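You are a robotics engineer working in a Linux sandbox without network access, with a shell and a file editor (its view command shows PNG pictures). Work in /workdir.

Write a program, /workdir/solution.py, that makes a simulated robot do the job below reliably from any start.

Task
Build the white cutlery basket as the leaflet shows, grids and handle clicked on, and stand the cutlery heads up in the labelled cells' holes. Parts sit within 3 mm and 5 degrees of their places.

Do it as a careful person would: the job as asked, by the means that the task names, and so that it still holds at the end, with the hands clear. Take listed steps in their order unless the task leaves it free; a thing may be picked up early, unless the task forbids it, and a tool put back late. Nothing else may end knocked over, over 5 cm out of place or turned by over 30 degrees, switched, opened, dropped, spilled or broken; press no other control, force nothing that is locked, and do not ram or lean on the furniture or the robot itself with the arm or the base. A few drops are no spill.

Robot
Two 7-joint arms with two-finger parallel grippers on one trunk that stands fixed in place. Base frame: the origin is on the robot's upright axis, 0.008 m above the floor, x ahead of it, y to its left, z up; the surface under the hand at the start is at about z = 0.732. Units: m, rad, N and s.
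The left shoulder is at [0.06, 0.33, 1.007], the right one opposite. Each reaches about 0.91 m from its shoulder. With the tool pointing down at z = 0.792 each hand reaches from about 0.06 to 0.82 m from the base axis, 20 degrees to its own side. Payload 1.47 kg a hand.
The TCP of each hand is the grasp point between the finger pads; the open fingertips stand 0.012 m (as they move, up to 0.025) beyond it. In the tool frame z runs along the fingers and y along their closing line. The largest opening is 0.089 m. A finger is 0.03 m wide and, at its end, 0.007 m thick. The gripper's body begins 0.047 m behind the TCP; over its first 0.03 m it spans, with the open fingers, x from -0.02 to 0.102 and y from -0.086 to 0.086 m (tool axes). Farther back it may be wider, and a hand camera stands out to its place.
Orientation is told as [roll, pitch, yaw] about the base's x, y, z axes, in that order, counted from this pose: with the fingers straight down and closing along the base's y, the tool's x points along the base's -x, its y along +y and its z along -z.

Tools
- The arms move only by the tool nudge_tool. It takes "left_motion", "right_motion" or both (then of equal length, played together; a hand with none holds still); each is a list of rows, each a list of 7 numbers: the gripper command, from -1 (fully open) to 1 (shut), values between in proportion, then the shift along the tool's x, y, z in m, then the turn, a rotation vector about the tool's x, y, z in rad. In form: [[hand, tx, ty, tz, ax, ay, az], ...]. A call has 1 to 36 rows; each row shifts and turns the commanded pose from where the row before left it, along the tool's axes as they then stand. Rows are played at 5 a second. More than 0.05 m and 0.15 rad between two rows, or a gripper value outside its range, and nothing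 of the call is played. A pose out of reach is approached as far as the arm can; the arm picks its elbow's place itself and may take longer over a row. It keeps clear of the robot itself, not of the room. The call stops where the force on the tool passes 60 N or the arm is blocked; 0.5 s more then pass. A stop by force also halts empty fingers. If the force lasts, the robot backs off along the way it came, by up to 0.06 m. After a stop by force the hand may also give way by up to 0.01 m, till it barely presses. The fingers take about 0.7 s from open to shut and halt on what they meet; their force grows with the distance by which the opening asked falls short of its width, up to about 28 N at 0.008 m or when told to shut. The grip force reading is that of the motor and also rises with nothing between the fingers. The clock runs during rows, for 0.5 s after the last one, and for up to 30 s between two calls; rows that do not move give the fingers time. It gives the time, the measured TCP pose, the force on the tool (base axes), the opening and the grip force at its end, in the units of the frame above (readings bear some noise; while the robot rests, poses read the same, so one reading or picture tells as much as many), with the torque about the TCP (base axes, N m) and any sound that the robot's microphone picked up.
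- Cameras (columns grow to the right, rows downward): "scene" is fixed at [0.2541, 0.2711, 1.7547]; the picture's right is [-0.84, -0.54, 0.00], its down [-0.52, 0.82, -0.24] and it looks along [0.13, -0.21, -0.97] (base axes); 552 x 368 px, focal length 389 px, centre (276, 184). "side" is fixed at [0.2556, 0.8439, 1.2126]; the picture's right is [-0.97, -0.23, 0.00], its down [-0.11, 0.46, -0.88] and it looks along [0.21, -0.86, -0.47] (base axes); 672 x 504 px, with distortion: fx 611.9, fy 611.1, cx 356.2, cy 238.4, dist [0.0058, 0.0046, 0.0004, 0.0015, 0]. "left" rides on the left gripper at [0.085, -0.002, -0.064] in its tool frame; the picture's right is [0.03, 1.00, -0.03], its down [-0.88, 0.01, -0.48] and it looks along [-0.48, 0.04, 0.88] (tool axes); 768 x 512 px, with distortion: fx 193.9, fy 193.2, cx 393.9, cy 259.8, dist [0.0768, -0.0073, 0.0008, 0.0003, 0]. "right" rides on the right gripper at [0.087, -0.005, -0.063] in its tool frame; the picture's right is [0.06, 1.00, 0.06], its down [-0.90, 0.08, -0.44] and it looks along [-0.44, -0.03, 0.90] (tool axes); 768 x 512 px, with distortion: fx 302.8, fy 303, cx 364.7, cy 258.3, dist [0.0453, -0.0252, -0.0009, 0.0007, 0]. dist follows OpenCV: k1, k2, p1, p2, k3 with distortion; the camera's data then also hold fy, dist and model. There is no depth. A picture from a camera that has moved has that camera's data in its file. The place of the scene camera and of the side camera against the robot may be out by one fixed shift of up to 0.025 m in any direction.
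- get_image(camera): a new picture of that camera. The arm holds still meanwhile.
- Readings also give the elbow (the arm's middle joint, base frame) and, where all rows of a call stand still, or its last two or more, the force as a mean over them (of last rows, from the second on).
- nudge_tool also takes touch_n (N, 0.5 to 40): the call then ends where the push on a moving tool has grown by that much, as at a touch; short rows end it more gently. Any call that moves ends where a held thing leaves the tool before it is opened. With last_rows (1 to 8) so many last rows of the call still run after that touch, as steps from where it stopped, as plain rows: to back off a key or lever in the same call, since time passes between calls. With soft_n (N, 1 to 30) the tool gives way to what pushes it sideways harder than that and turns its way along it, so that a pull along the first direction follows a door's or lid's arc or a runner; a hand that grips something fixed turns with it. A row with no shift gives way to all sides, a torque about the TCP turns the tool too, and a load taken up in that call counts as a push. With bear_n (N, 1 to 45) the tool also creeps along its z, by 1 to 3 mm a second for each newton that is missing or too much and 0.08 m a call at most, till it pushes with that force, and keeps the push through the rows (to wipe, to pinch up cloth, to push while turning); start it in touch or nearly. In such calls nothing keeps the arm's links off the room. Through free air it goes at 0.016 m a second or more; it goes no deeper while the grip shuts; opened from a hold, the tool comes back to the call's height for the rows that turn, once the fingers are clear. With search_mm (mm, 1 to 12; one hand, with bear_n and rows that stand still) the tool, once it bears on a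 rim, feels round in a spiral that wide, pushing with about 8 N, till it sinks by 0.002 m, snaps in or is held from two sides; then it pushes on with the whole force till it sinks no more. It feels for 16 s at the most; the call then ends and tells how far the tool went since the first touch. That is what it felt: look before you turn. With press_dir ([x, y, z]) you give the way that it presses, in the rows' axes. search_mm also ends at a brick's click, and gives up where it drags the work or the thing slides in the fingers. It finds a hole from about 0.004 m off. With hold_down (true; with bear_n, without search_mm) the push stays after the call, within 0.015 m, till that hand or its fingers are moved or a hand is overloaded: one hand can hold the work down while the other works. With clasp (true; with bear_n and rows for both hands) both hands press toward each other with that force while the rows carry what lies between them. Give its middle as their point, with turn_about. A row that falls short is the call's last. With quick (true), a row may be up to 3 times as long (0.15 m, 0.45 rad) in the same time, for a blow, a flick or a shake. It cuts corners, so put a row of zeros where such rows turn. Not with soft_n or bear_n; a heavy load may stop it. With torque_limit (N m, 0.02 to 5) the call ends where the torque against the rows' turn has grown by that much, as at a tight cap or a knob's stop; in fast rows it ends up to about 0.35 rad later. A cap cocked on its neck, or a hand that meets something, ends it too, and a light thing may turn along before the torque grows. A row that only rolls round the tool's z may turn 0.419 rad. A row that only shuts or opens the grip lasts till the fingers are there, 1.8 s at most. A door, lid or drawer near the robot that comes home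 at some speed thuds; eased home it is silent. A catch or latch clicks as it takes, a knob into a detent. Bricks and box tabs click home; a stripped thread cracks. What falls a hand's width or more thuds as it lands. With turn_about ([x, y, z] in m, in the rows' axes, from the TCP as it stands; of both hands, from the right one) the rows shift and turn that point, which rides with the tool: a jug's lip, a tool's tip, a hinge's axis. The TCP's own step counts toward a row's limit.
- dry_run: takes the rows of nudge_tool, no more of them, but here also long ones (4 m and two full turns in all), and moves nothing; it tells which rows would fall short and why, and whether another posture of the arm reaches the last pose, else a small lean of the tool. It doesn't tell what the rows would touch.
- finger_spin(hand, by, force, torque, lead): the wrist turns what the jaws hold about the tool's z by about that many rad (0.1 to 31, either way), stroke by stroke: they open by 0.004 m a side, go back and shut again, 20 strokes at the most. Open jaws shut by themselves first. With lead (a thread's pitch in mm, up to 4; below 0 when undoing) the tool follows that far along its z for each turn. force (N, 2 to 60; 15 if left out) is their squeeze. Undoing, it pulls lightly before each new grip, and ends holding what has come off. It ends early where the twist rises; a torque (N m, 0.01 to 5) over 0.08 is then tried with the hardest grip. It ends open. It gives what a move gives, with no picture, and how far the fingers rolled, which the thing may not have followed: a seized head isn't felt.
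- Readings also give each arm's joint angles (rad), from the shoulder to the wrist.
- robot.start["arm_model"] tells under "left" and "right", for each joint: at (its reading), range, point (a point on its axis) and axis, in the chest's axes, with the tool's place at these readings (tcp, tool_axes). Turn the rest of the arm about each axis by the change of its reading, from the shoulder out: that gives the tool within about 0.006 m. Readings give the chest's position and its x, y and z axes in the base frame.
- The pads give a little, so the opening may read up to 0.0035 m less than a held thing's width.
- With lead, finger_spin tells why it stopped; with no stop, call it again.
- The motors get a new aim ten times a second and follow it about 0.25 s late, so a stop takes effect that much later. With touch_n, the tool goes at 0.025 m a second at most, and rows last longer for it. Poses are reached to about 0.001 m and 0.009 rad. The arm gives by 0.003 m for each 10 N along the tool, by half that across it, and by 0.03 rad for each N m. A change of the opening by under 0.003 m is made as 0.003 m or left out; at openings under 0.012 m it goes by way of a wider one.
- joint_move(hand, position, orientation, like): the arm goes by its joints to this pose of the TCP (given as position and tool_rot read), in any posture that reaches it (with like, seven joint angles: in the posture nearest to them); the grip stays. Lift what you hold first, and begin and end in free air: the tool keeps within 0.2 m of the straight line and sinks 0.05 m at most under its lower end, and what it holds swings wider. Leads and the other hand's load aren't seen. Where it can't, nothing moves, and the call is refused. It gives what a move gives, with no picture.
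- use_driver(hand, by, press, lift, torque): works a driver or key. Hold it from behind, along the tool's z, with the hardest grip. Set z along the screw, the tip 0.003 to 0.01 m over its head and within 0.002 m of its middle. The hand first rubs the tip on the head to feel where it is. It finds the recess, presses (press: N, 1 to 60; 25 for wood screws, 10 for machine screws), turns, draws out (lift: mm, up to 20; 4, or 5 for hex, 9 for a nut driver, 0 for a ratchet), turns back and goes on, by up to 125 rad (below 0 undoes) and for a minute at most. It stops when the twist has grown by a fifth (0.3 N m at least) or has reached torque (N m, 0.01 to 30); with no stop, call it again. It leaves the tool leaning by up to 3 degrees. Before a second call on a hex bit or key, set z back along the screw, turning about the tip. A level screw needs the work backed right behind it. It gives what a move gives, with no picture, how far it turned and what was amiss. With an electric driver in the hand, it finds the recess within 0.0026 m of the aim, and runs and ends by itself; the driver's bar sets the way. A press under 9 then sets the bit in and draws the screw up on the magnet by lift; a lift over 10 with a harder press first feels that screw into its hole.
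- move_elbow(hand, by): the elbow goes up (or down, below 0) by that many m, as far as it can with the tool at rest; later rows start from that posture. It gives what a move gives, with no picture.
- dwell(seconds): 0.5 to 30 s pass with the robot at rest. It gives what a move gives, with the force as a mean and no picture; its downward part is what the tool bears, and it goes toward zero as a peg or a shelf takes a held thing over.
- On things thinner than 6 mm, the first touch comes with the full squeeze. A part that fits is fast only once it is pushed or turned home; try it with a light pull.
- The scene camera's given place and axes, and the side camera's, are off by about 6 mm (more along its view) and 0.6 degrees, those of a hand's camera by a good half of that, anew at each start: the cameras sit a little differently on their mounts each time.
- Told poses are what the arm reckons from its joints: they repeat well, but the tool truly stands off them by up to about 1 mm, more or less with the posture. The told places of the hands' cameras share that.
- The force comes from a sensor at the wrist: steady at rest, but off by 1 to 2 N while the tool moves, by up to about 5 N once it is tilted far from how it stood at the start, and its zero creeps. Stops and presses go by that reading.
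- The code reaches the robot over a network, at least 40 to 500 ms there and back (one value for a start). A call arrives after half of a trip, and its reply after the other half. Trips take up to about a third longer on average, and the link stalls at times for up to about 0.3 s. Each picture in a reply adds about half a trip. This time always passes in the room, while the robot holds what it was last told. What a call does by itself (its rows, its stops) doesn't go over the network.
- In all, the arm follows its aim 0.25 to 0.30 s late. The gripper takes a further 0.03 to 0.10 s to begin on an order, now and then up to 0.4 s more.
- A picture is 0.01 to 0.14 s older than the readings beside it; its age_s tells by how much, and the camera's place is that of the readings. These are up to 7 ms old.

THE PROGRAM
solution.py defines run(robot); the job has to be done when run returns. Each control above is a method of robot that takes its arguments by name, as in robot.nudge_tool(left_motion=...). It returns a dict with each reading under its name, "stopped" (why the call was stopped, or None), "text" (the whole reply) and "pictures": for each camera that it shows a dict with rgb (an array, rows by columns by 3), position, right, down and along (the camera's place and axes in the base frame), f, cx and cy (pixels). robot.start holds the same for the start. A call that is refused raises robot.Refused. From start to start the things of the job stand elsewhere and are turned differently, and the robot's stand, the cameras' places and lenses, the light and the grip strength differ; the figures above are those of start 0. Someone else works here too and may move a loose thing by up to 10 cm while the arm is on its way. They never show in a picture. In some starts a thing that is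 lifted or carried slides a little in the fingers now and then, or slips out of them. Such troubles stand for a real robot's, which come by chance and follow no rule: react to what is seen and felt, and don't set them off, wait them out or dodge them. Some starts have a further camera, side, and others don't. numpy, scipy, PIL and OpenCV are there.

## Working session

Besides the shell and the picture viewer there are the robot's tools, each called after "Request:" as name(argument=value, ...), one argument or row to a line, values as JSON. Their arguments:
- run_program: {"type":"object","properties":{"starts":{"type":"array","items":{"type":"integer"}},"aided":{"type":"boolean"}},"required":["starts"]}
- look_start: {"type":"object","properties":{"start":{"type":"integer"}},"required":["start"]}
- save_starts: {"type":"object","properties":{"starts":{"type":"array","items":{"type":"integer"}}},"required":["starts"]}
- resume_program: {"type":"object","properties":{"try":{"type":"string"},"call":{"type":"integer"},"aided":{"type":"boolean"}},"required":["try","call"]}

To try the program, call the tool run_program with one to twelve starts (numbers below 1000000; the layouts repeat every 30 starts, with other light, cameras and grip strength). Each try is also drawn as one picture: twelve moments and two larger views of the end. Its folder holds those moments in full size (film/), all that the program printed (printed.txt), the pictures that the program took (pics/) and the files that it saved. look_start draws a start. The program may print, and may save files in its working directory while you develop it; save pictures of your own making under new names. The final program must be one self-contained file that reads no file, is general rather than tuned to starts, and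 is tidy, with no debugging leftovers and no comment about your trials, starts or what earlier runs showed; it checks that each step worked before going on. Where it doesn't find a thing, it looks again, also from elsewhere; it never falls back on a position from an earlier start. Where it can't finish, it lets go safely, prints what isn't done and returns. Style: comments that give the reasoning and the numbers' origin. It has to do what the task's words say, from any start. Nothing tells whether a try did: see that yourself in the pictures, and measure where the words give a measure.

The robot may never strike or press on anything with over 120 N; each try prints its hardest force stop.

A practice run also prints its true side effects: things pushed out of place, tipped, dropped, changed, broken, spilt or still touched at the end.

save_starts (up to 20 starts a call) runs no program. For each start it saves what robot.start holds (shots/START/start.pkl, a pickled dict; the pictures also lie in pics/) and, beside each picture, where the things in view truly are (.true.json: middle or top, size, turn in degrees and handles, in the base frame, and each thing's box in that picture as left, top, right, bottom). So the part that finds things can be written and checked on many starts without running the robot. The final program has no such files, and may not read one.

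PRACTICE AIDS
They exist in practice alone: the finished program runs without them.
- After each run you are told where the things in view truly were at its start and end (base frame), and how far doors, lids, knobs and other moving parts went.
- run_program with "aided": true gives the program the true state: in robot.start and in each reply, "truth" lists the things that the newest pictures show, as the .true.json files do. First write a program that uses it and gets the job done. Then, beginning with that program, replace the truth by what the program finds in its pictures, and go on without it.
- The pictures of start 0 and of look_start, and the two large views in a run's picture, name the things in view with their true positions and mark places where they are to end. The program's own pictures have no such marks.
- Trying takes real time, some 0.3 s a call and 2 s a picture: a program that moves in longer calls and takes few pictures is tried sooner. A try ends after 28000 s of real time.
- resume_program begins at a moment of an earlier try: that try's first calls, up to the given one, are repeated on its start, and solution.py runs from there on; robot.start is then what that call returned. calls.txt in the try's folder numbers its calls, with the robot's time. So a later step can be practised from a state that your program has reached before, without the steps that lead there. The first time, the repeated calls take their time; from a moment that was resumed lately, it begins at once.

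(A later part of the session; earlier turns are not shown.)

```bash
cd /workdir && cat src/f_scene.py src/g_arm.py
```

```text
# ----------------------------------------------------------------------------------------------
# The scene: where the basket and the parts are
# ----------------------------------------------------------------------------------------------

# The right pose of a part puts 0.7 or more of its edge points on edges, a wrong one under 0.5.
FOUND = 0.6


class Part:
    def __init__(self, kind, T):
        self.kind, self.T, self.seated = kind, T, False

    @property
    def middle(self):
        return apply(self.T, self.kind.middle)

    def bodies(self, T=None):
        return [(shape, self.T if T is None else T) for shape in (self.kind.shape, self.kind.head) if shape]


class Hull:
    """Cells of space, each with the share of the pictures that show a given colour there."""

    CELL = 0.003

    def __init__(self, scene, views):
        self.scene, self.views = scene, views
        self.frame, self.cells = scene.basket @ shift(-0.26, -0.55, -0.014), (142, 376, 45)
        self.points = apply(self.frame, lattice(*map(np.arange, self.cells)) * self.CELL)
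        self.pixels, self.cluttered, self.filled = [], [], None
        table = [(Shape().box((-30, 0, -12), (390, 1150, 1)), scene.basket)]
        for view in views:
            seen = apply(inv(view.T), self.points).astype(np.float32)
            uv = view.pixels(seen).round().astype(np.int32)
            pixels = np.where(view.holds(uv), uv[:, 1] * view.rgb.shape[1] + uv[:, 0], -1)
            depths = view.depths(scene.bodies())
            deepest = np.minimum(depths, 0.75 * self.CELL * view.focal[0])  # or its pixels are too coarse
            self.pixels.append(np.where(seen[:, 2] < deepest.flat[pixels], pixels, -1))
            self.cluttered.append(((cv2.erode(depths, np.ones((5, 5))) < 1) | (view.depths(table) == 1)).ravel())

    def fill(self, colour):
        """Take in a colour, except in and next to the things that are known already."""
        votes, voters = 0, 0
        for view, pixels, cluttered in zip(self.views, self.pixels, self.cluttered):
            if colour in ("grey", "yellow"):  # like shaded white and like wood: only a bare top sets them off
                pixels = np.where(cluttered[pixels], -1, pixels)
            like = likeness(cv2.GaussianBlur(view.rgb, (0, 0), 0.7) * view.camera.gain, colour, view.camera)
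            like = cv2.morphologyEx(like, cv2.MORPH_CLOSE, np.ones((5, 5)))  # over slits and meshes
            votes, voters = votes + np.append(like, np.float32(0))[pixels], voters + (pixels >= 0)
        self.filled = (votes / np.maximum(voters, 2.5)) ** 2
        cells = np.flatnonzero(self.filled > 0.2)
        for shape, T in self.scene.bodies():
            self.filled[cells[shape.distance(apply(inv(T), self.points[cells])) < self.CELL]] = 0.2

    def at(self, points):
        index = np.moveaxis(apply(inv(self.frame), points) / self.CELL + 0.5, -1, 0).astype(int)
        return self.filled[np.ravel_multi_index(index, self.cells, mode="clip")]

    def guesses(self, kind):
        """Poses in which the part lies within the colour and its surroundings do not, best first.

        Most trials stand as the part was laid out; the others lie on another face or are tilted
        anyhow, as a part that fell may be. Standing as laid out and resting on the top both count.
        """
        def score(places, axes):
            core, halo, corners = (places[:, None] + (p - kind.middle) @ axes.transpose(0, 2, 1) for p in probes)
            return (self.at(core).mean(1) - 0.9 * self.at(halo).mean(1) + 0.1 * ramp(axes[:, 2] @ kind.laid[2], 0.95, 1)
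                    + 0.2 * ramp(abs(self.scene.over_top(corners).min(1)), 0.015, 0))

        random, seeds = np.random.default_rng(0), self.points[self.filled > 0.35]
        if len(seeds) < 20:
            return []
        boxes = kind.shape.boxes
        inside = np.vstack([c + (h + 0.4 * r - MM) * random.uniform(-1, 1, (60 // len(boxes), 3)) for c, h, r in boxes])
        outside = random.choice(kind.shape.skin, 4000) + random.normal(0, 0.008, (4000, 3))
        probes = (inside, outside[abs(kind.shape.distance(outside) - 0.008) < 0.002][:80],
                  np.vstack([c + (h + r) * lattice(*[(-1, 1)] * 3) for c, h, r in boxes]))
        axes = np.concatenate([np.tile(kind.laid, (20000, 1, 1)), Rotation.from_quat(random.normal(size=(8000, 4))).as_matrix(),
                               np.tile(Rotation.create_group("O").as_matrix(), (500, 1, 1))])
        places, axes = random.choice(seeds, len(axes)), rot(random.uniform(0, 2 * np.pi, (len(axes), 1)) * EZ) @ axes
        # Only the best trial in each 15 mm square goes on, so that no single part crowds out the rest.
        scores = score(places, axes)
        order = np.argsort(-scores)
        best = order[np.sort(np.unique(places[order, :2] // 0.015, axis=0, return_index=True)[1])[:120]]
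        places, axes, scores = places[best], axes[best], scores[best]
        for size in np.geomspace(1, 0.15, 300):
            tried = (places + random.normal(0, 0.004 * size, places.shape),
                     rot(random.normal(0, size * np.array([0.06, 0.06, 0.15]), places.shape)) @ axes)
            tried += (score(*tried),)
            better = tried[2] > scores
            places[better], axes[better], scores[better] = (values[better] for values in tried)
        self.scores = np.sort(scores)[::-1]
        return [pose(places[i], axes[i]) @ pose(-kind.middle) for i in np.argsort(-scores) if scores[i] > 0.25]


class Scene:
    def __init__(self, basket, scale):
        self.basket, self.unit = basket, scale * MM
        self.shape, self.holders, self.kinds = basket_shape(scale), board_shape(scale), kit(scale)
        self.parts, self.lost, self.sure = [], [], True

    def lose(self, part):
        """Forget where a part is, but for a place to start looking."""
        if part in self.parts:
            self.parts.remove(part)
            self.lost.append(part.middle * [1, 1, 0] + EZ * self.basket[2, 3])

    def point(self, points):
        """Points given in drawing mm and the basket's axes."""
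        return apply(self.basket, np.array(points) * self.unit)

    def bodies(self, *without):
        return [(self.shape, self.basket), (self.holders, self.basket),
                *(body for part in self.parts if part not in without for body in part.bodies())]

    def over_top(self, points):
        """Heights over the board or, beside it, over the table."""
        x, y, z = np.moveaxis(apply(inv(self.basket), points), -1, 0)
        depth, length, height = BOARD * self.unit
        return z + height * ((abs(x - BOARD_X * self.unit) > depth / 2 + 0.002) | (abs(y) > length / 2 + 0.002))

    def register(self, views, reaches=(4, 2, 1.2), slide=0.002):
        """Find the basket anew, for the board slides easily, and make the pictures agree on it.

        Returns the counts of fitting and of showing edge points. Clicked-on parts count as basket.
        """
        def moves(x):
            slid = self.basket @ pose(x[:3], rot(EZ * x[3])) @ inv(self.basket)
            return slid, [view.tool @ nudged(off) @ inv(view.tool) for view, off in zip(views, x[4:].reshape(-1, 6))]

        def placing(x):
            slid, offs = moves(x)
            return [inv(off @ view.T) @ slid @ T for view, off in zip(views, offs) for _, T, _ in anchors]

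        fast = [part for part in self.parts if part.seated and part.kind.snaps]
        flush = [(part.kind.shape, part.T @ shift(d, d, -MM)) for part in fast for d in (-MM, MM)]
        anchors = [(self.shape, self.basket, self.bodies() + flush)] + [(p.kind.shape, p.T, self.bodies(p)) for p in fast]
        x, counts = fit_edges([(view, shape, others[2 * (shape is self.shape):]) for view in views for shape, _, others in anchors],
                              placing, [slide, slide, 0.0003, 3 * slide] + len(views) * TOOL_ERROR, reaches)
        if share(counts) > FOUND:
            slid, offs = moves(x)
            self.basket = slid @ self.basket
            for part in self.parts:
                part.T = slid @ part.T if part.seated else part.T
            for view, off in zip(views, offs):
                view.told = off @ view.told
        return counts

    def learn_colours(self, views):
        """White is taken from the shaded inside of the basket's top band, which never glares."""
        band = self.point(lattice((-22.5, 22.5), range(-115, 116, 5), (74, 77)))
        board = self.point(lattice(range(-180, 100, 14), range(-360, 361, 14), [0]))
        table = self.point(lattice(range(-180, 100, 14), (-440, -410, 410, 440), [-BOARD[2]]))
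        for camera in {view.camera for view in views}:
            own = [view for view in views if view.camera is camera]
            white = np.median(sample(own, band, self.bodies()), axis=0)
            camera.gain *= white.mean() / white
            camera.wood, camera.table = (np.median(sample(own, p, self.bodies()), axis=0) for p in (board, table))

    def read_labels(self, views):
        """Each kind of cutlery's cell (y in drawing mm): its label has the colour of its handle."""
        def shown(kind, y):
            label = self.point(lattice([-RIM[0] / 2], np.arange(y - 25, y + 25), range(69, 78, 2)))
            return sum(likeness(view.colours(view.project(label)[None]), kind.shape.colour, view.camera)[0]
                       @ view.shows(label, self.bodies()) for view in views)

        cutlery = [kind for kind in self.kinds if kind.head]
        scores = {(kind, y): shown(kind, y) for kind in cutlery for y in (CELL_Y, 0, -CELL_Y)}
        return max((list(zip(cutlery, cells)) for cells in itertools.permutations((CELL_Y, 0, -CELL_Y))),
                   key=lambda pairs: sum(scores[pair] for pair in pairs))

    def fit_head(self, kind, T, views, others, rolls):
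        """Roll a piece of cutlery about its round handle till its head's outline fits."""
        fits = [fit_pose(kind.head, T @ turn(EZ, roll), views, others, (3, 1.5, 1),
                         (0.002, 0.0005, 0.001, 0.002, 0.002, 0.3), shift(z=ROD * self.unit)) for roll in rolls]
        head, counts = max(fits, key=lambda fit: fit[1][:, 0].sum() * share(fit[1]))
        across = T[:3, :3].T @ head[:3, 0]
        return T @ turn(EZ, np.arctan2(across[1], across[0])), share(counts)

    def fit_part(self, kind, T, views, reaches, others):
        T, counts = fit_pose(kind.shape, T, views, others, reaches, [0.005] * 3 + [0.1] * 3, pose(kind.middle))
        return T, share(counts)

    def sharpen(self, kind, T, views, others):
        """From a rough pose to an exact one and its share of fitting edges, by the six best pictures."""
        seen = [view.shows(apply(T, kind.shape.skin[::5]), others).mean() * view.focal[0]
                / norm(view.T[:3, 3] - apply(T, kind.middle)) for view in views]
        views = [views[i] for i in np.argsort(seen)[-6:]]
        T, quality = self.fit_part(kind, T, views, (8, 4, 2), others)
        if quality < 0.6 * FOUND:
            return T, quality
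        # End over end, a grid or a round handle has almost the same outline, and edges a few mm
        # apart are easily taken for each other: so start afresh from there while that fits better.
        flip = about(kind.middle, turn(EY, np.pi))
        if kind.head:
            ways = [way @ turn(EZ, np.arctan2(way[2, 1], way[2, 0])) for way in (T, T @ flip)]
            return max((self.fit_head(kind, way, views, others, (0, 0.6, -0.6)) for way in ways),
                       key=lambda fit: fit[1])[0], quality
        for _ in range(3):
            up = np.round(T[2, :3])
            heights = kind.shape.skin @ up
            level = T @ about(kind.shape.skin[heights > heights.max() - MM].mean(0), turn(np.cross(up, T[2, :3]), 1))
            ways = [T, T @ flip, level] + [level @ pose(0.0035 * way) for way in (EY, -EY, EZ, -EZ)]
            before = quality
            T, quality = max((self.fit_part(kind, way, views, (4, 2, 1.5), others) for way in ways),
                             key=lambda fit: fit[1] + 0.02 * fit[0][2, 2])
            if quality < before + 0.03:
                break
        return T, quality

    def is_taken(self, kind, T):
        """Whether a part in this pose would share its room with a thing already known, or with the top."""
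        core = apply(T, 0.8 * kind.shape.skin + 0.2 * kind.middle)
        inside = [shape.distance(apply(inv(place), core)) < (2 * MM if shape.colour else 0) for shape, place in self.bodies()]
        return np.any([*inside, self.over_top(core) < -2 * MM], axis=0).mean() > 0.2

    def search(self, views, wanted):
        """Look for the wanted numbers of parts ({kind: count}) on and around the board."""
        hull = Hull(self, views)
        for kind, count in wanted.items():
            hull.fill(kind.shape.colour)
            missed = []
            for guess in hull.guesses(kind):
                if not count or len(missed) > 25:
                    break
                if self.is_taken(kind, guess) or any(kind.offset(guess, T) < 0.008 for T in missed):
                    continue
                T, quality = self.sharpen(kind, guess, views, self.bodies())
                if quality > FOUND and not self.is_taken(kind, T):
                    self.parts.append(Part(kind, T))
                    count -= 1
                else:
                    missed.append(guess)


# ----------------------------------------------------------------------------------------------
# Driving one arm
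# ----------------------------------------------------------------------------------------------

HARDEST_PUSH = 47  # push fits take up to 42 N, and the arm stops at 60 N
ZERO_AXES = np.diag([-1.0, 1.0, -1.0])  # the tool's axes at roll = pitch = yaw = 0


class Arm:
    """One arm with its hand camera and the part that it holds (`held` is its pose in tool axes).

    Rows count from the commanded pose, not from the measured one, so that is kept in `aim`.
    """

    def __init__(self, robot, name):
        self.robot, self.name = robot, name
        self.linkage = Linkage(robot.start["arm_model"][name], np.array(robot.start["chest position"]))
        self.camera = Camera()
        self.part = self.held = self.width = None
        self.heard_snap = self.parking = False
        self._note(robot.start)
        self.aim, self.asked_gap = self.tool, self.gap
        self.mount = inv(self.tool) @ told_place(robot.start["pictures"][name])

    def _note(self, reply):
        def reading(key):
            return np.array(reply[f"{self.name}_{key}"], float)

        axes = Rotation.from_euler("xyz", reading("tool_rot")).as_matrix() @ ZERO_AXES
        self.tool, self.joints = pose(reading("position"), axes), reading("joint angles")
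        self.force, self.gap = reading("ft_force"), float(reading("finger_gap"))
        self.heard_snap |= any(sound in str(reply.get("heard")) for sound in ("snap", "click"))
        if self.part:
            self.part.T = self.tool @ self.held

    def _check_load(self):
        # The pads give by under 1 mm on these parts; on nothing, they go on shutting.
        if self.part and self.gap < self.width - 0.0025:
            name, self.part = self.part.kind.name, None
            raise Trouble(f"the {name} left the {self.name} hand")

    def bodies(self, T=None):
        """The hand and its load as (shape, pose) pairs, with the tool at T or where it is."""
        T = self.tool if T is None else T
        return [(hand_shape(self.gap), T), *(self.part.bodies(T @ self.held) if self.part else ())]

    def move(self, *path, speed=0.2, **options):
        """Go along straight lines through the poses; False if the call was stopped.

        Rows are played at 5 a second. Two still rows at the end give a mean force.
        """
        poses = [self.aim]
        for A, B in zip([self.aim, *path], path):
            distance, angle = apart(A, B)
            count = max(1, int(np.ceil(max(distance * 5 / speed, angle / 0.13))))
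            poses += [between(A, B, (i + 1) / count) for i in range(count)]
        poses += 2 * poses[-1:]
        command = float(np.clip(1 - 2 * self.asked_gap / WIDEST, -1, 1))
        for first in range(0, len(poses) - 1, 36):
            pairs = list(itertools.pairwise(poses[first:first + 37]))
            rows = [[command, *(inv(A) @ B)[:3, 3].tolist(), *rotvec(inv(A) @ B).tolist()] for A, B in pairs]
            reply = self.robot.nudge_tool(**{f"{self.name}_motion": rows}, **options)
            self._note(reply)
            self.aim = self.tool if reply["stopped"] else pairs[-1][1]
            if "on the row's line" in (reply["stopped"] or ""):
                self.aim = min((between(A, B, s) for A, B in pairs for s in np.linspace(0, 1, 21)),
                               key=lambda T: norm(T[:3, 3] - self.tool[:3, 3]))
            self._check_load()
            if reply["stopped"]:
                return False
        return True

    def feel(self, *path, force=4.0, speed=0.025):
        """Move until a touch; the force reading is off by up to 2 N on the way."""
        return self.move(*path, speed=speed, touch_n=force)

    def press(self, point, lowest, free):
        """Push down till a snap is heard; `free` is the force reading before the touch.

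        The arm gives by about 0.5 mm a newton, partly sideways, which would tip the basket. So each
        step steers the point (in tool axes) back over its place and yields to the side force.
        """
        start = apply(self.tool, point)
        for _ in range(20):
            here, push = apply(self.tool, point), self.force - free
            if self.heard_snap or push[2] > HARDEST_PUSH or here[2] < lowest:
                break
            aside = (start - here + 0.15 * MM * push) * [1, 1, 0]
            self.move(pose(aside - 2 * MM * EZ) @ self.aim, speed=0.01)
        self.move(self.tool, speed=0.02)

    def set_gap(self, gap):
        if gap != self.asked_gap:
            self.asked_gap = gap
            self.move(self.aim, self.aim)

    def swing(self, T, joints):
        """Go to T by the joints, ending in this posture; False if the robot finds no way."""
        with warnings.catch_warnings(action="ignore"):  # a level tool has no unique angles; any will do
            angles = Rotation.from_matrix(T[:3, :3] @ ZERO_AXES).as_euler("xyz")
        try:
            reply = self.robot.joint_move(hand=self.name, position=T[:3, 3].tolist(),
                                          orientation=angles.tolist(), like=joints.tolist())
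        except self.robot.Refused:
            return False
        self._note(self.robot.dwell(seconds=0.5))
        self.aim = self.tool if reply["stopped"] else T
        self._check_load()
        return not reply["stopped"]
```

```bash
cd /workdir && cat src/h_rig.py src/i_plan.py
```

```text
# ----------------------------------------------------------------------------------------------
# Moving both arms among the things
# ----------------------------------------------------------------------------------------------

TRAVEL_HEIGHT = 0.115  # over the board: above any loose part, wherever it may have been put
SIGHT_LEAN = 0.305     # the cameras' freest line of sight is this far from the fingers' direction

Stance = collections.namedtuple("Stance", "T joints cost")


def cheapest(options, complete):
    """The best of (cost, option) pairs. complete(option) is slow and gives None or (more cost, result)."""
    best_cost, best, in_vain = np.inf, None, 0
    for cost, option in sorted(options, key=lambda pair: pair[0]):
        if cost >= best_cost - 0.3 - 0.03 * in_vain:  # the longer the search, the more it has to promise
            break
        found, in_vain = complete(option), in_vain + 1
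        if found and cost + found[0] < best_cost:
            best_cost, best, in_vain = cost + found[0], found[1], 0
    return best


class Space:
    """Clearance from the room, from (shape, pose) pairs and from arms given as (arm, joints)."""

    def __init__(self, scene, bodies, arms=()):
        self.scene = scene
        self.points = np.vstack([np.full((1, 3), 9.0)] + [apply(T, shape.skin) for shape, T in bodies])
        self.radii = np.zeros(len(self.points))
        for arm, joints in arms:
            _, balls, radii = arm.linkage.forward(joints)
            self.points, self.radii = np.vstack([self.points, balls[0]]), np.append(self.radii, radii)

    def room(self, points):
        """Distance from the top, the wall beyond the table's right end and the leaflet behind the board."""
        if not self.scene:
            return points[..., 1] + 0.49
        x, y, z = np.moveaxis(apply(inv(self.scene.basket), points), -1, 0)
        leaflet = np.maximum(0.8 * (0.16 + 0.72 * z - x), np.maximum(abs(y) - 0.3, z - 0.27))
        return np.minimum(self.scene.over_top(points), np.minimum(y + 0.63, leaflet))

    def gap(self, bodies):
        gaps = []
        for shape, T in bodies:
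            points = apply(inv(T), self.points)
            near = np.all((points > shape.skin.min(0) - 0.1) & (points < shape.skin.max(0) + 0.1), axis=1)
            gaps += [np.min(shape.distance(points[near]) - self.radii[near], initial=0.1),
                     self.room(apply(T, shape.skin)).min()]
        return min(gaps)

    def link_gap(self, arm, joints):
        _, (balls,), radii = arm.linkage.forward(joints)
        return min((norm(balls[:, None] - self.points) - self.radii - radii[:, None]).min(),
                   (self.room(balls) - radii).min())

    def stance(self, arm, T, near=None):
        """The best free posture that reaches T, or the one that follows on from `near`; else None."""
        linkage = arm.linkage
        q = linkage.inverse(T)
        if not len(q):
            return None
        _, balls, radii = linkage.forward(q)
        room = (self.room(balls) - radii).min(1)
        slack = np.minimum(q - linkage.low, linkage.high - q).min(1)
        # Best is an untwisted arm with its elbow up and bent, off the wall and off its joint limits.
        cost = (0.5 * abs(q[:, 2]) + 5 * (q[:, 5] < 0) + 2 * ramp(balls[:, 0, 2] - linkage.shoulder[2], 0.1, -0.05)
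                + 2 * ramp(room, 0.05, 0) + 2 * ramp(slack, 0.35, 0.1) + 2 * ramp(q[:, 3], 1.15, 0.6)
                + 2 * (abs(q[:, 0]) > 2))
        order = cost + 0.15 * norm(q - arm.joints) if near is None else norm(q - near) + 0.3 * cost
        for i in np.argsort(order + 99 * (room < 0.005))[:40:8]:
            if self.link_gap(arm, q[i]) > 0.005 and (near is None or abs(q[i] - near).max() < 0.9):
                return Stance(T, q[i], cost[i])
        return None


class Rig:
    """Both arms. Long ways go by the joints, so that the elbows' places are chosen here."""

    def __init__(self, robot):
        self.left, self.right = self.arms = Arm(robot, "left"), Arm(robot, "right")
        self.scene = None

    def other(self, arm):
        return self.right if arm is self.left else self.left

    def space(self, arm):
        other = self.other(arm)
        things = self.scene.bodies(arm.part) if self.scene else []
        return Space(self.scene, things + other.bodies(), [(other, other.joints)])

    def height(self, arm, T):
        """How high the lowest point of the hand and its load would be over the board."""
        lowest = min(apply(place, shape.skin)[:, 2].min() for shape, place in arm.bodies(T))
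        return lowest - self.scene.basket[2, 3] if self.scene else np.inf

    def picture(self, arm):
        picture = arm.robot.get_image(camera=arm.name)["pictures"][arm.name]
        return View(picture, arm.camera, arm.tool, [(hand_shape(a.gap, 2.0, a is not arm), a.tool) for a in self.arms])

    def _ways_out(self, arm, stance, space):
        """Stances in free air that a straight line joins to this one, with their distances."""
        T, ways = stance.T, []
        up = EZ * max(0.0, TRAVEL_HEIGHT - self.height(arm, T))
        home, tight = unit((arm.linkage.shoulder - T[:3, 3]) * [1, 1, 0]), space.gap(arm.bodies(T))
        steps = [0 * EZ] + [d * way for d in (0.04, 0.09, 0.16) for way in (-T[:3, 2], EZ, unit(EZ + home), home)]
        for step in np.unique(np.round(steps, 2), axis=0):
            out = pose(up + step) @ T
            shares = np.linspace(1, 0, int(norm(up + step) / 0.015) + 1, endpoint=False)
            if all(space.gap(arm.bodies(between(T, out, s))) > min(tight - MM, 0.003 + 0.01 * s) for s in shares):
                way = space.stance(arm, out, stance.joints)
                if way:
                    ways.append(way._replace(cost=norm(step) + 0.02 * way.cost))
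        return ways

    def _swing_is_free(self, arm, start, end, space):
        q = np.linspace(start, end, int(abs(end - start).max() / 0.07) + 3)
        return all(self.height(arm, T) > TRAVEL_HEIGHT - 0.008 and space.gap(arm.bodies(T)) > 0.01
                   and space.link_gap(arm, joints) > 0 for T, joints in zip(arm.linkage.forward(q)[0][1:], q[1:]))

    def travel_over(self, arm, stance, has_right_of_way=True):
        """Swing to free air next to the stance, from where a straight line leads to it."""
        space = self.space(arm)
        pairs = itertools.product(self._ways_out(arm, Stance(arm.aim, arm.joints, 0), space),
                                  self._ways_out(arm, stance, space))
        pairs = sorted(pairs, key=lambda pair: pair[0].cost + pair[1].cost)
        free = (pair for pair in pairs if self._swing_is_free(arm, pair[0].joints, pair[1].joints, space))
        for start, end in itertools.islice(free, 6):
            if apart(arm.aim, start.T)[0] > MM and not arm.move(start.T):
                raise Trouble(f"the {arm.name} hand was stopped on its way up")
            if arm.swing(end.T, end.joints):
                return
        if not has_right_of_way or self.is_parked(self.other(arm)):
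            raise Trouble(f"no free way for the {arm.name} hand")
        self.park(self.other(arm))
        self.travel_over(arm, stance)

    def travel(self, arm, stance, has_right_of_way=True):
        self.travel_over(arm, stance, has_right_of_way)
        if apart(arm.aim, stance.T)[0] > MM and not arm.move(stance.T, speed=0.1):
            raise Trouble(f"the {arm.name} hand was stopped on its way in")

    @staticmethod
    def park_pose(arm):
        return hand_pose(arm.linkage.shoulder * [1, 0.9, 1] + [0.33, 0.05, 0.08], 0, SIGHT_LEAN)

    def is_parked(self, arm):
        return arm.parking or apart(arm.tool, self.park_pose(arm))[0] < 0.01

    def park(self, arm):
        stance = self.space(arm).stance(arm, self.park_pose(arm))
        if not stance:
            raise Trouble(f"no room to park the {arm.name} hand")
        arm.parking = True
        try:
            self.travel(arm, stance)
        finally:
            arm.parking = False

    def vantage(self, arm, points, azimuth, tilt, distance, space, blinds):
        """A stance from which the camera sees the points past the blinds, about as asked.

        The line of sight is tilted from straight down toward the azimuth, which is in the basket's axes.
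        """
        def complete(option):
            aside, steeper, farther, heading = option
            swing = rot((tilt + steeper) * rot(EZ * (yaw + azimuth + aside)) @ -EY)
            eye = points.mean(0) + swing @ EZ * distance * farther
            axes = swing @ hand_pose(eye, heading, SIGHT_LEAN)[:3, :3]
            T = pose(eye - axes @ arm.mount[:3, 3], axes)
            if self.height(arm, T) < TRAVEL_HEIGHT or space.gap(arm.bodies(T)) < 0.025:
                return None
            stance = space.stance(arm, T)
            hidden = np.any([s.hides(apply(inv(B), points), apply(inv(B), eye)) for s, B in blinds], axis=0)
            return stance and (0.3 * stance.cost + 3 * np.mean(hidden), stance)

        yaw = rotvec(self.scene.basket)[2]
        options = itertools.product((0, 0.25, -0.25, 0.5, -0.5, 0.9, -0.9), (0, 0.2, -0.2, 0.4, -0.4, 0.7),
                                    (1, 1.2, 1.5), (0, 0.7, -0.7))
        return cheapest((((abs(a) + abs(s) + 2 * (f - 1) + 0.3 * abs(h)), (a, s, f, h)) for a, s, f, h in options), complete)

    def look(self, arm, points, sights):
        """Pictures of the points along each (azimuth, tilt, distance) that can be had."""
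        views = []
        for sight in sights:
            stance = self.vantage(arm, points, *sight, self.space(arm), self.other(arm).bodies())
            if stance:
                with contextlib.suppress(Trouble):
                    self.travel(arm, stance)
                    views.append(self.picture(arm))
        return views


# ----------------------------------------------------------------------------------------------
# Choosing the hand and the grip
# ----------------------------------------------------------------------------------------------

HOVER = 0.014    # a carried part first stops this far over its goal, as it may have slid in the fingers
STANDOFF = 0.04  # this far from its grip the open hand is clear of the part
LET_GO = 0.01    # the fingers open by this much to let go

# A place in the basket's axes. A part meets nothing above `mouth` and is let go at most `fall` over it.
Goal = collections.namedtuple("Goal", "place mouth fall")
Pick = collections.namedtuple("Pick", "part twin stance way opening")
Put = collections.namedtuple("Put", "goal stance height way")
Plan = collections.namedtuple("Plan", "arm grip pick put")


def raised(T, height):
    return shift(z=height) @ T


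def way_out(space, arm, stance, gap):
    """The clearer of two ways for the open hand to come or go, with its clearance and end stance."""
    ways = [(0.0, None, None)]
    for way in (-stance.T[:3, 2], EZ)[:2 if stance.T[2, 2] < -0.3 else 1]:
        poses = [pose(way * d) @ stance.T for d in np.linspace(0, STANDOFF, 4)]
        out = space.stance(arm, poses[-1], stance.joints)
        if out:
            ways.append((min(space.gap([(hand_shape(gap), T)]) for T in poses), way, out))
    return max(ways, key=lambda way: min(way[0], 0.006))


def plan_pick(space, arm, part, twin, grip):
    """The cost and the details of taking the part with this grip, or None."""
    T = part.T @ twin @ grip.T
    stance = space.stance(arm, T)
    if not stance or space.gap([(hand_shape(grip.width), T)]) < 0 or not space.stance(arm, raised(T, 0.12), stance.joints):
        return None
    for spare, need in ((0.028, 0.006), (0.016, 0.004), (0.01, 0.002), (0.006, 0.0003)):
        clearance, way, out = way_out(space, arm, stance, grip.width + spare)
        if clearance > need:
            return stance.cost + 3 * ramp(need, 0.004, 0), Pick(part, twin, out, way, grip.width + spare)
    return None


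def plan_put(space, arm, goal, grip):
    """The cost and the details of bringing a part in this grip to the goal, or None."""
    def is_clear(height):
        return space.gap([(hand_shape(grip.width + more), raised(T, height)) for more in (0, LET_GO)]) > 0.5 * MM

    T = space.scene.basket @ goal.place @ grip.T
    hover = space.stance(arm, raised(T, goal.mouth + HOVER))
    if not hover or not is_clear(goal.fall) or not space.stance(arm, raised(hover.T, 0.04), hover.joints):
        return None
    height = min(itertools.takewhile(is_clear, np.arange(0, goal.mouth + HOVER, 0.003)[::-1]), default=np.inf)
    height += 0.003 * (height > 0)  # something is in the way there, so keep a margin
    low = height <= goal.fall and space.stance(arm, raised(T, height), hover.joints)
    if not low:
        return None
    clearance, way, _ = way_out(space, arm, low, grip.width + LET_GO)
    return (max(hover.cost, low.cost) + 25 * height, Put(goal, hover, height, way)) if clearance > 0 else None


def plan_transfer(rig, parts, goals, failed):
    """The best plan that takes one of the parts to one of the goals; plans like failed ones cost more."""
    def complete(option):
        arm, part, twin, grip = option
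        pick = plan_pick(spaces[part], arm, part, twin, grip)
        puts = filter(None, (plan_put(spaces[part], arm, goal, grip) for goal in goals))
        put = pick and min(itertools.islice(puts, 2), key=lambda put: put[0], default=None)
        return put and (pick[0] + put[0], Plan(arm, grip, pick[1], put[1]))

    def cost(arm, part, twin, grip):
        across = ramp(part.middle[1] * np.sign(arm.linkage.shoulder[1]), 0.05, -0.15)
        # The part that is hardest to reach goes first, while the nearest seats are still free.
        handy = ramp(norm(part.middle - arm.linkage.shoulder), 0.68, 0.55) * (part.kind.name == "grid")
        alike = sum(plan.arm is arm and apart(plan.grip.T, grip.T)[1] < 0.15 for plan in failed)
        return grip.cost + 5 * across + 3 * handy + 1.5 * alike

    spaces = {part: Space(rig.scene, rig.scene.bodies(part)) for part in parts}
    options = [(arm, part, twin, grip) for arm in rig.arms for part in parts for twin in part.kind.twins[::2]
               for grip in part.kind.grips if (part.T @ twin @ grip.T)[2, 2] < 0.15]
    return cheapest(((cost(*option), option) for option in options), complete)
```

```bash
cd /workdir && cat src/j_fit.py src/k_job.py; cat dev/spy.py dev/e10.py dev/c2.py dev/sub.py
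```

```text
# ----------------------------------------------------------------------------------------------
# Taking one part to its place
# ----------------------------------------------------------------------------------------------

# After a miss, a part is tried this many times its play to the side.
DITHERS = [(0, 0), (0, 0), (0, 1), (0, -1), (1, 0), (-1, 0), (1, 1), (-1, -1), (1, -1), (-1, 1)]


class Transfer:
    """Carries out a plan. One hand works, and the other one's camera watches from the side."""

    def __init__(self, rig, plan):
        self.rig, self.scene, (self.arm, self.grip, self.pick, self.put) = rig, rig.scene, plan
        self.part, self.kind = self.pick.part, self.pick.part.kind
        self.watcher, self.post = rig.other(self.arm), None

    @property
    def goal(self):
        return self.scene.basket @ self.put.goal.place

    @property
    def height(self):
        return self.part.T[2, 3] - self.goal[2, 3]

    def post_watcher(self):
        """Have the other camera look at the goal, out of the working arm's way."""
        if self.post and apart(self.watcher.tool, self.post.T)[0] < 0.005:
            return
        stances = [Stance(self.arm.tool, self.arm.joints, 0), self.pick.stance, self.put.stance]
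        hand, hover = hand_shape(self.grip.width), raised(self.goal, self.put.goal.mouth + HOVER)
        bodies = [(hand, raised(stance.T, up)) for stance in stances for up in (-0.03, 0.03)]
        space = Space(self.scene, self.scene.bodies() + bodies + self.part.bodies(hover),
                      [(self.arm, stance.joints) for stance in stances])
        points = apply(hover, self.kind.shape.skin)
        points = points[points[:, 2] < points[:, 2].min() + 0.02][::3]
        self.post = self.rig.vantage(self.watcher, points, 1.0 if self.watcher is self.rig.right else -1.0, 0.85, 0.2,
                                     space, self.scene.bodies(self.part) + [(hand, self.put.stance.T)])
        try:
            if not self.post:
                raise Trouble("no place to watch from")
            self.rig.travel(self.watcher, self.post, has_right_of_way=False)
        except Trouble:
            self.rig.park(self.watcher)

    def check_neighbours(self, view):
        """Someone may have put another part where the hand is about to go."""
        for part in self.scene.parts:
            if part is not self.part and not part.seated and norm(part.middle - self.part.middle) < 0.22:
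                _, counts = fit_pose(part.kind.shape, part.T, [view], self.scene.bodies(part), (4, 2.5),
                                     [0.002] * 3 + [0.03] * 3, pose(part.kind.middle))
                if counts[0, 1] > 30 and share(counts) < 0.35:
                    self.scene.lose(part)
                    raise Trouble(f"a {part.kind.name} is no longer where it was")

    def fetch(self):
        """Come down to the part in stages, looking again at each, then grip it and lift it clear."""
        arm, part, pick, views = self.arm, self.part, self.pick, []
        self.rig.travel_over(arm, pick.stance)
        self.post_watcher()
        arm.set_gap(pick.opening)
        for standoff in (STANDOFF, 0, 0):
            views.append(self.rig.picture(arm))
            T, counts = fit_pose(self.kind.shape, part.T, views, self.scene.bodies(part), (4, 2, 1.5),
                                 [0.0005] * 3 + [0.01] * 3, pose(self.kind.middle))
            if counts[-1, 1] > 15 and share(counts[-1]) < 0.4:
                self.scene.lose(part)
                raise Trouble(f"the {self.kind.name} is no longer where it was")
            part.T = T
            if len(views) < 3:
                self.check_neighbours(views[-1])
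            T = pose(standoff * pick.way) @ part.T @ pick.twin @ self.grip.T
            if apart(T, arm.aim)[0] > 0.6 * MM and not arm.feel(T):
                self.scene.lose(part)
                raise Trouble(f"the hand met something on its way to the {self.kind.name}")
        arm.set_gap(0)
        if abs(arm.gap - self.grip.width) > 0.0025:
            self.scene.lose(part)
            raise Trouble(f"the fingers shut to {arm.gap / MM:.1f} mm, which is not the {self.kind.name}")
        arm.part, arm.held, arm.width = part, inv(self.grip.T), self.grip.width
        if not arm.feel(raised(arm.aim, 0.025), force=15):
            raise Trouble(f"the {self.kind.name} did not come free")

    def gauge(self):
        """Measure the part against the basket in both cameras, so that their own errors cancel."""
        def fit(start):
            T, counts = fit_pose(self.kind.shape, self.part.T @ pads @ start @ inv(pads), views, others, (5, 2.5, 1.5, 1),
                                 (0.003, 0.001, 0.003, 0.01, 0.1, 0.01), pads)
            return T, share(counts)

        views, others = [self.rig.picture(arm) for arm in self.rig.arms], self.scene.bodies(self.part)
        counts = self.scene.register(views)
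        if counts[:, 1].sum() > 50 and share(counts) < FOUND:
            self.scene.sure = False
            raise Trouble("the basket is no longer where it was")
        # Between flat pads a part can only slide along them and turn about the closing line.
        pads = inv(self.arm.held) @ shift(z=fingertip(self.grip.width) - 0.007)
        T, quality = fit(np.eye(4))
        if quality < 0.75:
            slides = itertools.product((0, 0.008, -0.008), (0, 0.008), (0, 0.15, -0.15, 0.35, -0.35, 0.6, -0.6))
            T, quality = max((fit(shift(x, 0, z) @ turn(EY, angle)) for x, z, angle in slides), key=lambda fit: fit[1])
        if quality < 0.5:
            raise Trouble(f"the {self.kind.name} is not to be seen in the fingers")
        self.part.T, self.arm.held = T, inv(self.arm.tool) @ T

    def steer(self, T):
        """Bring the part to T. The arm stops a little short of its aim, so the rest is added on."""
        arm = self.arm
        if not arm.feel(T @ inv(arm.held)):
            raise Trouble(f"the {self.kind.name} met something over its place")
        for _ in range(2):
            miss = T[:3, 3] - self.part.T[:3, 3]
            if norm(miss[:2]) > 0.3 * self.kind.play:
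                arm.move(pose(miss) @ arm.aim)

    def align(self, aside):
        """Hold the part just over the mouth of its place, measuring till little is left to correct."""
        for _ in range(4):
            self.gauge()
            T = raised(self.goal, self.put.goal.mouth + 0.004)
            miss = self.kind.offset(self.part.T, raised(T, self.part.T[2, 3] - T[2, 3]))
            if self.kind.offset(self.arm.held, inv(self.grip.T)) > 0.004:
                self.replan([self.put.goal])
            self.steer(T @ shift(*aside))
            if miss < 1.5 * self.kind.play:
                return

    def replan(self, goals):
        """Plan the rest of the way for the part as it sits in the fingers now."""
        self.grip = self.grip._replace(T=inv(self.arm.held))
        space = Space(self.scene, self.scene.bodies(self.part))
        put = next(filter(None, (plan_put(space, self.arm, goal, self.grip) for goal in goals)), None)
        if not put:
            raise Trouble(f"the {self.kind.name} has slid too far in the fingers")
        self.put = put[1]

    def bring(self):
        self.rig.travel_over(self.arm, self.put.stance)
        self.post_watcher()
        if not self.arm.feel(self.put.stance.T):
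            self.arm.move(raised(self.arm.aim, 0.015), speed=0.03)

    def lower(self, height, force, speed):
        return self.arm.feel(raised(self.arm.aim, height - self.height), force=force, speed=speed)

    def insert(self):
        """Feel the part into its place and let go. True if it was felt or heard to go home."""
        arm, goal = self.arm, self.put.goal
        self.bring()
        for dither in DITHERS:
            self.align(np.array(dither) * self.kind.play)
            free, arm.heard_snap = arm.force, False
            self.lower(max(goal.fall - 0.004, self.put.height), 3, 0.012)
            if self.height < goal.fall + MM:
                break
            arm.move(raised(arm.tool, goal.mouth + 0.005 - self.height), speed=0.03)
        else:
            raise Trouble(f"the {self.kind.name} did not go in")
        home = False
        if self.put.height > 0:
            self.lower(self.put.height, 4, 0.025)
        elif self.kind.snaps:
            arm.press(arm.held[:3, 3], self.goal[2, 3] - 0.003, free)
            home = arm.heard_snap and self.height < 1.5 * MM
        else:
            home = not self.lower(-0.003, 4, 0.02) and abs(self.height) < 1.5 * MM
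        self.let_go()
        return home

    def set_down(self):
        self.bring()
        self.align((0, 0))
        self.lower(self.put.height or -0.004, 2.5, 0.006)
        self.let_go()

    def let_go(self):
        arm = self.arm
        arm.part = None
        arm.move(arm.tool)  # takes any push off the part first
        arm.set_gap(self.grip.width + LET_GO)
        if not arm.feel(pose(STANDOFF * self.put.way) @ arm.aim, force=6):
            raise Trouble(f"the hand caught on the {self.kind.name}")


# ----------------------------------------------------------------------------------------------
# The job
# ----------------------------------------------------------------------------------------------

# The grey dividers are sought last, when all that may hide them or look like them is known.
NUMBERS = {"grid": 3, "handle": 1, "fork": 2, "spoon": 2, "teaspoon": 2, "divider": 2}


class Seat:
    def __init__(self, kind, place):
        self.kind, self.place, self.part = kind, pose(np.array(place) * kind.shape.unit), None
        self.goals = [Goal(self.place @ twin, kind.mouth, kind.guided - MM) for twin in kind.twins[:2]]


class Job:
    def __init__(self, robot):
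        self.rig = Rig(robot)
        self.scene = self.seats = None

    def overview(self):
        """Pictures from high up that show the whole board, and the basket's rough pose in them."""
        views = []
        for ahead, lean in ((0.42, 0.4), (0.5, 0.6), (0.33, 0.3)):
            for arm in self.rig.arms:
                T = hand_pose(arm.linkage.shoulder * [1, 0.7, 1] + [ahead, 0.05, 0.11], 0, lean)
                stance = self.rig.space(arm).stance(arm, T)
                if stance:
                    arm.swing(T, stance.joints)
            views += [self.rig.picture(arm) for arm in self.rig.arms]
            score, guess = find_board(views, 0.75)
            if score > 0.4:
                return views, guess
        raise Trouble("the board was not found")

    def zone_views(self, arm, middle):
        """Pictures of a patch of the board from the left, the right, above and the front."""
        side = 1 if arm is self.rig.left else -1
        return self.rig.look(arm, middle[None], [(side * 1.3, 0.5, 0.29), (0, 0, 0.3), (-side * 1.4, 0.6, 0.28),
                                                 (0, 0.7, 0.28)])

    def survey(self):
        rig = self.rig
        far, guess = self.overview()
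        rig.scene, close = Scene(guess, 1.0), []
        for arm, side in ((rig.right, -1), (rig.left, 1)):
            close += rig.look(arm, rig.scene.point([[0, 0, RIM[2]]]),
                              [(side * 1.5, 0.6, 0.24), (0, 0, 0.19), (0, 0.65, 0.2), (-side * 1.4, 0.6, 0.25)])
            far += self.zone_views(arm, rig.scene.point([-50, side * 260, 20]))
            rig.park(arm)
        basket, scale, quality = calibrate(close, far, guess)
        if quality < FOUND:
            raise Trouble("the basket's rim was not found")
        rig.scene = self.scene = Scene(basket, scale)
        self.scene.learn_colours(close + far)
        self.scene.search(close + far, self.missing())
        divider, grid, handle = self.scene.kinds[:3]
        # The leaflet's order. The grids go on from the left, so that the next gap faces the watcher.
        self.seats = ([Seat(divider, (0, y, FLOOR)) for y in (SLOT_Y, -SLOT_Y)]
                      + [Seat(grid, (0, y, RIM[2] - PLUG)) for y in (CELL_Y, 0, -CELL_Y)]
                      + [Seat(handle, (SOCKET[0], 0, HANDLE_SEAT))]
                      + [Seat(kind, (0, y + hole, FLOOR)) for kind, y in self.scene.read_labels(close)
                         for hole in (HOLE_Y, -HOLE_Y)])

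    def missing(self):
        kinds = {kind.name: kind for kind in self.scene.kinds}
        wanted = collections.Counter({kinds[name]: number for name, number in NUMBERS.items()})
        return wanted - collections.Counter(part.kind for part in self.scene.parts)

    def loose(self, kind=None):
        return [part for part in self.scene.parts if not part.seated and kind in (None, part.kind)]

    def fill(self, seat):
        plan = plan_transfer(self.rig, self.loose(seat.kind), seat.goals, [])
        transfer = Transfer(self.rig, plan)
        transfer.fetch()
        home = transfer.insert()
        seat.part = transfer.part
        seat.part.T, seat.part.seated = transfer.goal, True
        return home


import pickle,time,os,sys,io,traceback
np.set_printoptions(suppress=True,precision=2,linewidth=200)
class Spy:
    def __init__(s,r): s.r=r; s.start=r.start; s.Refused=r.Refused; s.n=0; s.f=open('trace.txt','w'); s.clock=0; s.truth=None; s.truths=[]
    def __getattr__(s,name):
        if name.startswith('__'): raise AttributeError(name)
        def call(**k):
            s.n+=1
            try: o=getattr(s.r,name)(**k)
            except s.r.Refused as e: P('REFUSED',name,k.get('hand'),str(e)[:150]); raise
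            s.clock=o.get('clock',s.clock); s.truth=o.get('truth') or s.truth
            if o.get('truth'): s.truths.append((s.n,o['truth']))
            ex={a:str(v)[:220] for a,v in o.items() if not a.startswith(('left','right','chest','stopped in')) and a not in('text','pictures','truth','clock','arm_model') and v and 'as was asked' not in str(v)}
            if ex: P('!!',name,ex)
            if name=='joint_move':
                d=abs(np.array(o[k['hand']+'_joint angles'])-k['like']).max()
                if d>0.3: P('!! posture differs',np.array(k['like']),o[k['hand']+'_joint angles'])
            s.last=o
            return o
        return call
def P(*a): print(SPY.n,'%.0fs'%SPY.clock,*[round(float(v),2) if isinstance(v,(float,np.floating)) else v for v in a],file=SPY.f,flush=True)
class Pk(pickle.Pickler):
    def persistent_id(s,o):
        if isinstance(o,Spy): return 'SPY'
        if isinstance(o,type) and globals().get(o.__name__) is o and o.__name__!='Rotation': return o.__name__
        if isinstance(o,np.ndarray) and o.ndim==3 and id(o) in PICS: return PICS[id(o)][0]
class Un(pickle.Unpickler):
    def persistent_load(s,p):
        if not p.endswith('.png'): return globals().get(p)
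        a=cv2.imread(p)[...,::-1].astype(np.float32); PICS[id(a)]=(p,None); return a
PICS={}
def dump(name,o):
    os.makedirs('st',exist_ok=True); Pk(open('st/%03d_%s.pkl'%(SPY.n,name),'wb')).dump(o)
def undump(f): return Un(open(f,'rb')).load()
def wrapm(cls,name,before=None,after=None):
    f=getattr(cls,name) if cls else globals()[name]
    def g(*a,**k):
        if before: before(*a,**k)
        t=time.process_time(); r=f(*a,**k)
        if after: after(r,time.process_time()-t,*a,**k)
        return r
    setattr(cls,name,g) if cls else globals().__setitem__(name,g)
def _pic(v,t,rig,arm):
    os.makedirs('im',exist_ok=True); v.n=SPY.n; v.hand=arm.name; f=os.path.abspath('im/%03d_%s.png'%(SPY.n,arm.name)); cv2.imwrite(f,v.rgb[...,::-1].astype('u1'),[cv2.IMWRITE_PNG_COMPRESSION,1]); PICS[id(v.rgb)]=(f,None)
def where(S,T): return '%s tilt%.0f yaw%.0f'%((apply(inv(S.basket),T[:3,3])*1000).round(1),np.degrees(np.arccos(np.clip(T[2,2],-1,1))),np.degrees(np.arctan2(-T[0,1],T[1,1])))
def hooks():
    wrapm(Rig,'picture',after=_pic)
    wrapm(None,'calibrate',lambda *a:dump('calib',a),lambda r,t,c,f,g:P('calib',len(c),len(f),r[0][:3,3]*1000,'k %.4f'%r[1],r[2],'cpu',t))
def pq(cn): return '/'.join('%d:%d'%(100*share(c),c[1]) for c in np.reshape(cn,(-1,2)) if c[1])
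def hooks2():
    C=[]
    def fp(r,t,shape,T,*a): C.append((shape,T,r))
    wrapm(None,'fit_pose',after=fp)
    wrapm(None,'plan_transfer',after=lambda p,t,rig,parts,*a:P('PLAN',*((p.pick.part.kind.name,p.arm.name,'cost',p.grip.cost,'at',where(rig.scene,p.pick.part.T),'open',p.pick.opening*1000,'to',where(rig.scene,rig.scene.basket@p.put.goal.place),'h',p.put.height*1000) if p else ('none',len(parts))),'cpu',t))
    def st(s):
        a=s.arm; D=inv(s.goal)@s.part.T; return '%s r%s F%s gap%.1f'%((D[:3,3]*1000).round(2),np.degrees(rotvec(D)).round(1),a.force.round(1),a.gap*1000)
    def g1(r,t,s):
        D=s.arm.held@s.grip.T; P('gauge',st(s),'slid',(D[:3,3]*1000).round(1),np.degrees(rotvec(D)).round(1),pq(max(C,key=lambda c:share(c[2][1]))[2][1]),len(C),'cpu',t)
    wrapm(Transfer,'gauge',lambda s:(C.clear(),globals().__setitem__('TR',s)),g1)
    def r0(S,views,*a,**k): S._b=S.basket; S._t=[v.told for v in views]; dump('reg',(S,views,globals().get('TR')))
    wrapm(Scene,'register',r0,lambda r,t,S,views,*a,**k:P(' reg',pq(r.reshape(len(views),-1,2).sum(1)),((S.basket-S._b)[:3,3]*1000).round(2),*[((v.told-T)[:3,3]*1000).round(1) for v,T in zip(views[:2],S._t)]))
    for n in ('steer','lower','insert','let_go'): wrapm(Transfer,n,after=lambda r,t,s,*a,n=n:P(' '+n,st(s),'' if r is None else r))
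    def f1(r,t,s): P('fetched gap %.1f/%.1f'%(s.arm.gap*1000,s.grip.width*1000),*['%s %s %s;'%(sh.colour[0],pq(c[-1]),((B-A)[:3,3]*1000).round(1) if len(c)>1 or i==0 else '') for i,(sh,A,(B,c)) in enumerate(C)])
    wrapm(Transfer,'fetch',lambda s:C.clear(),f1)
    def pw(r,t,s):
        if t>0.01: e=apply(inv(s.goal),(s.watcher.tool@s.watcher.mount)[:3,3]); P(' post',bool(s.post),(e*1000).round(),'cpu',t)
    wrapm(Transfer,'post_watcher',after=pw)
    wrapm(Rig,'park',lambda r,a:P(' park',a.name))
    def pr(a,point,lowest,free):
        a.L=[]; m=a.move
        def mv(*p,**k): r=m(*p,**k); a.L.append('%.1f%s%s'%((apply(a.tool,point)[2]-lowest)*1000,(a.force-free).round(),'*'*a.heard_snap)); return r
        a.move=mv
    wrapm(Arm,'press',pr,lambda r,t,a,*p:(P(' press',*a.L),vars(a).pop('move')))
    wrapm(Trouble,'__init__',lambda e,m:P('TROUBLE',m,*['%s %s;'%(sh.colour,pq(c)) for sh,A,(B,c) in C[-2:]]))
    wrapm(Scene,'search',lambda S,v,w:dump('search',(S,v,w)),lambda r,t,S,v,w:P('search',len(v),{k.name:n for k,n in w.items()},'->',len(S.parts),'cpu',t))
    wrapm(Job,'fill',lambda j,s:dump('job',j))
def run(robot):
    global SPY
    SPY=Spy(robot); hooks(); hooks2()
    job=Job(SPY); job.survey()
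    try:
        for seat in job.seats: job.fill(seat)
    except Trouble as e: print(e)
    dump('truth',SPY.truths); P('end',time.process_time())
exec(open('dev/common.py').read()); exec(open('dev/spy.py').read())
def truth(d):
    f=glob.glob(d+'/st/*truth.pkl'); T={}
    for n,ts in (undump(f[0]) if f else []):
        for t in ts: T[t['name'],tuple(np.round(t['centre'],2))]=t
    return list(T.values())
def drawfit(v,shape,T,others,size=(250,250),pad=12,reach=1.5):
    M=inv(v.T)@T; e=find_edges(v,shape,M,others,reach); P=v.pixels(apply(M,e.points)); A=v.pixels(apply(M,shape.skin if shape.boxes else e.points)); A=A[v.holds(A)]
    if not len(A): return np.zeros((size[1],size[0],3),'u1')
    lo=np.maximum(A.min(0)-pad,0).astype(int); hi=np.minimum(A.max(0)+pad,v.rgb.shape[1::-1]).astype(int); zoom=min(size[0]/(hi-lo)[0],size[1]/(hi-lo)[1])
    im=cv2.resize(v.rgb[lo[1]:hi[1],lo[0]:hi[0]]*v.camera.gain,None,fx=zoom,fy=zoom,interpolation=cv2.INTER_CUBIC).clip(0,255).astype('u1')
    err=np.sum(P*e.normals,1)-e.places
    for p,a,w,r in zip((P-lo+0.5)*zoom-0.5,err,e.clarity,e.reach): cv2.circle(im,(int(p[0]*16),int(p[1]*16)),18,(255,0,0) if w<=0.2 else (0,255,0) if abs(a)<r/2 else (255,0,255),-1,cv2.LINE_AA,4)
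    return im
def centre(p):
    H=max(s.skin[:,2].max() for s,_ in p.bodies()); return apply(p.T,[0,0,H/2])
def fixv(V):
    for v in V:
        if not hasattr(v,'tool'): v.tool=v.blinds[0 if v.hand=='left' else 1][1]
    return V
def sub(f,*pairs):
    f='/workdir/'+f; s=open(f).read()
    for a,b in zip(pairs[::2],pairs[1::2]):
        if isinstance(a,tuple):
            assert s.count(a[0])==1,(f,s.count(a[0]),a[0]); i=s.index(a[0]); j=s.index(a[1],i+1) if a[1] else len(s); s=s[:i]+b+s[j:]
        else:
            assert s.count(a)==1,(f,s.count(a),a); s=s.replace(a,b)
    open(f,'w').write(s)
```

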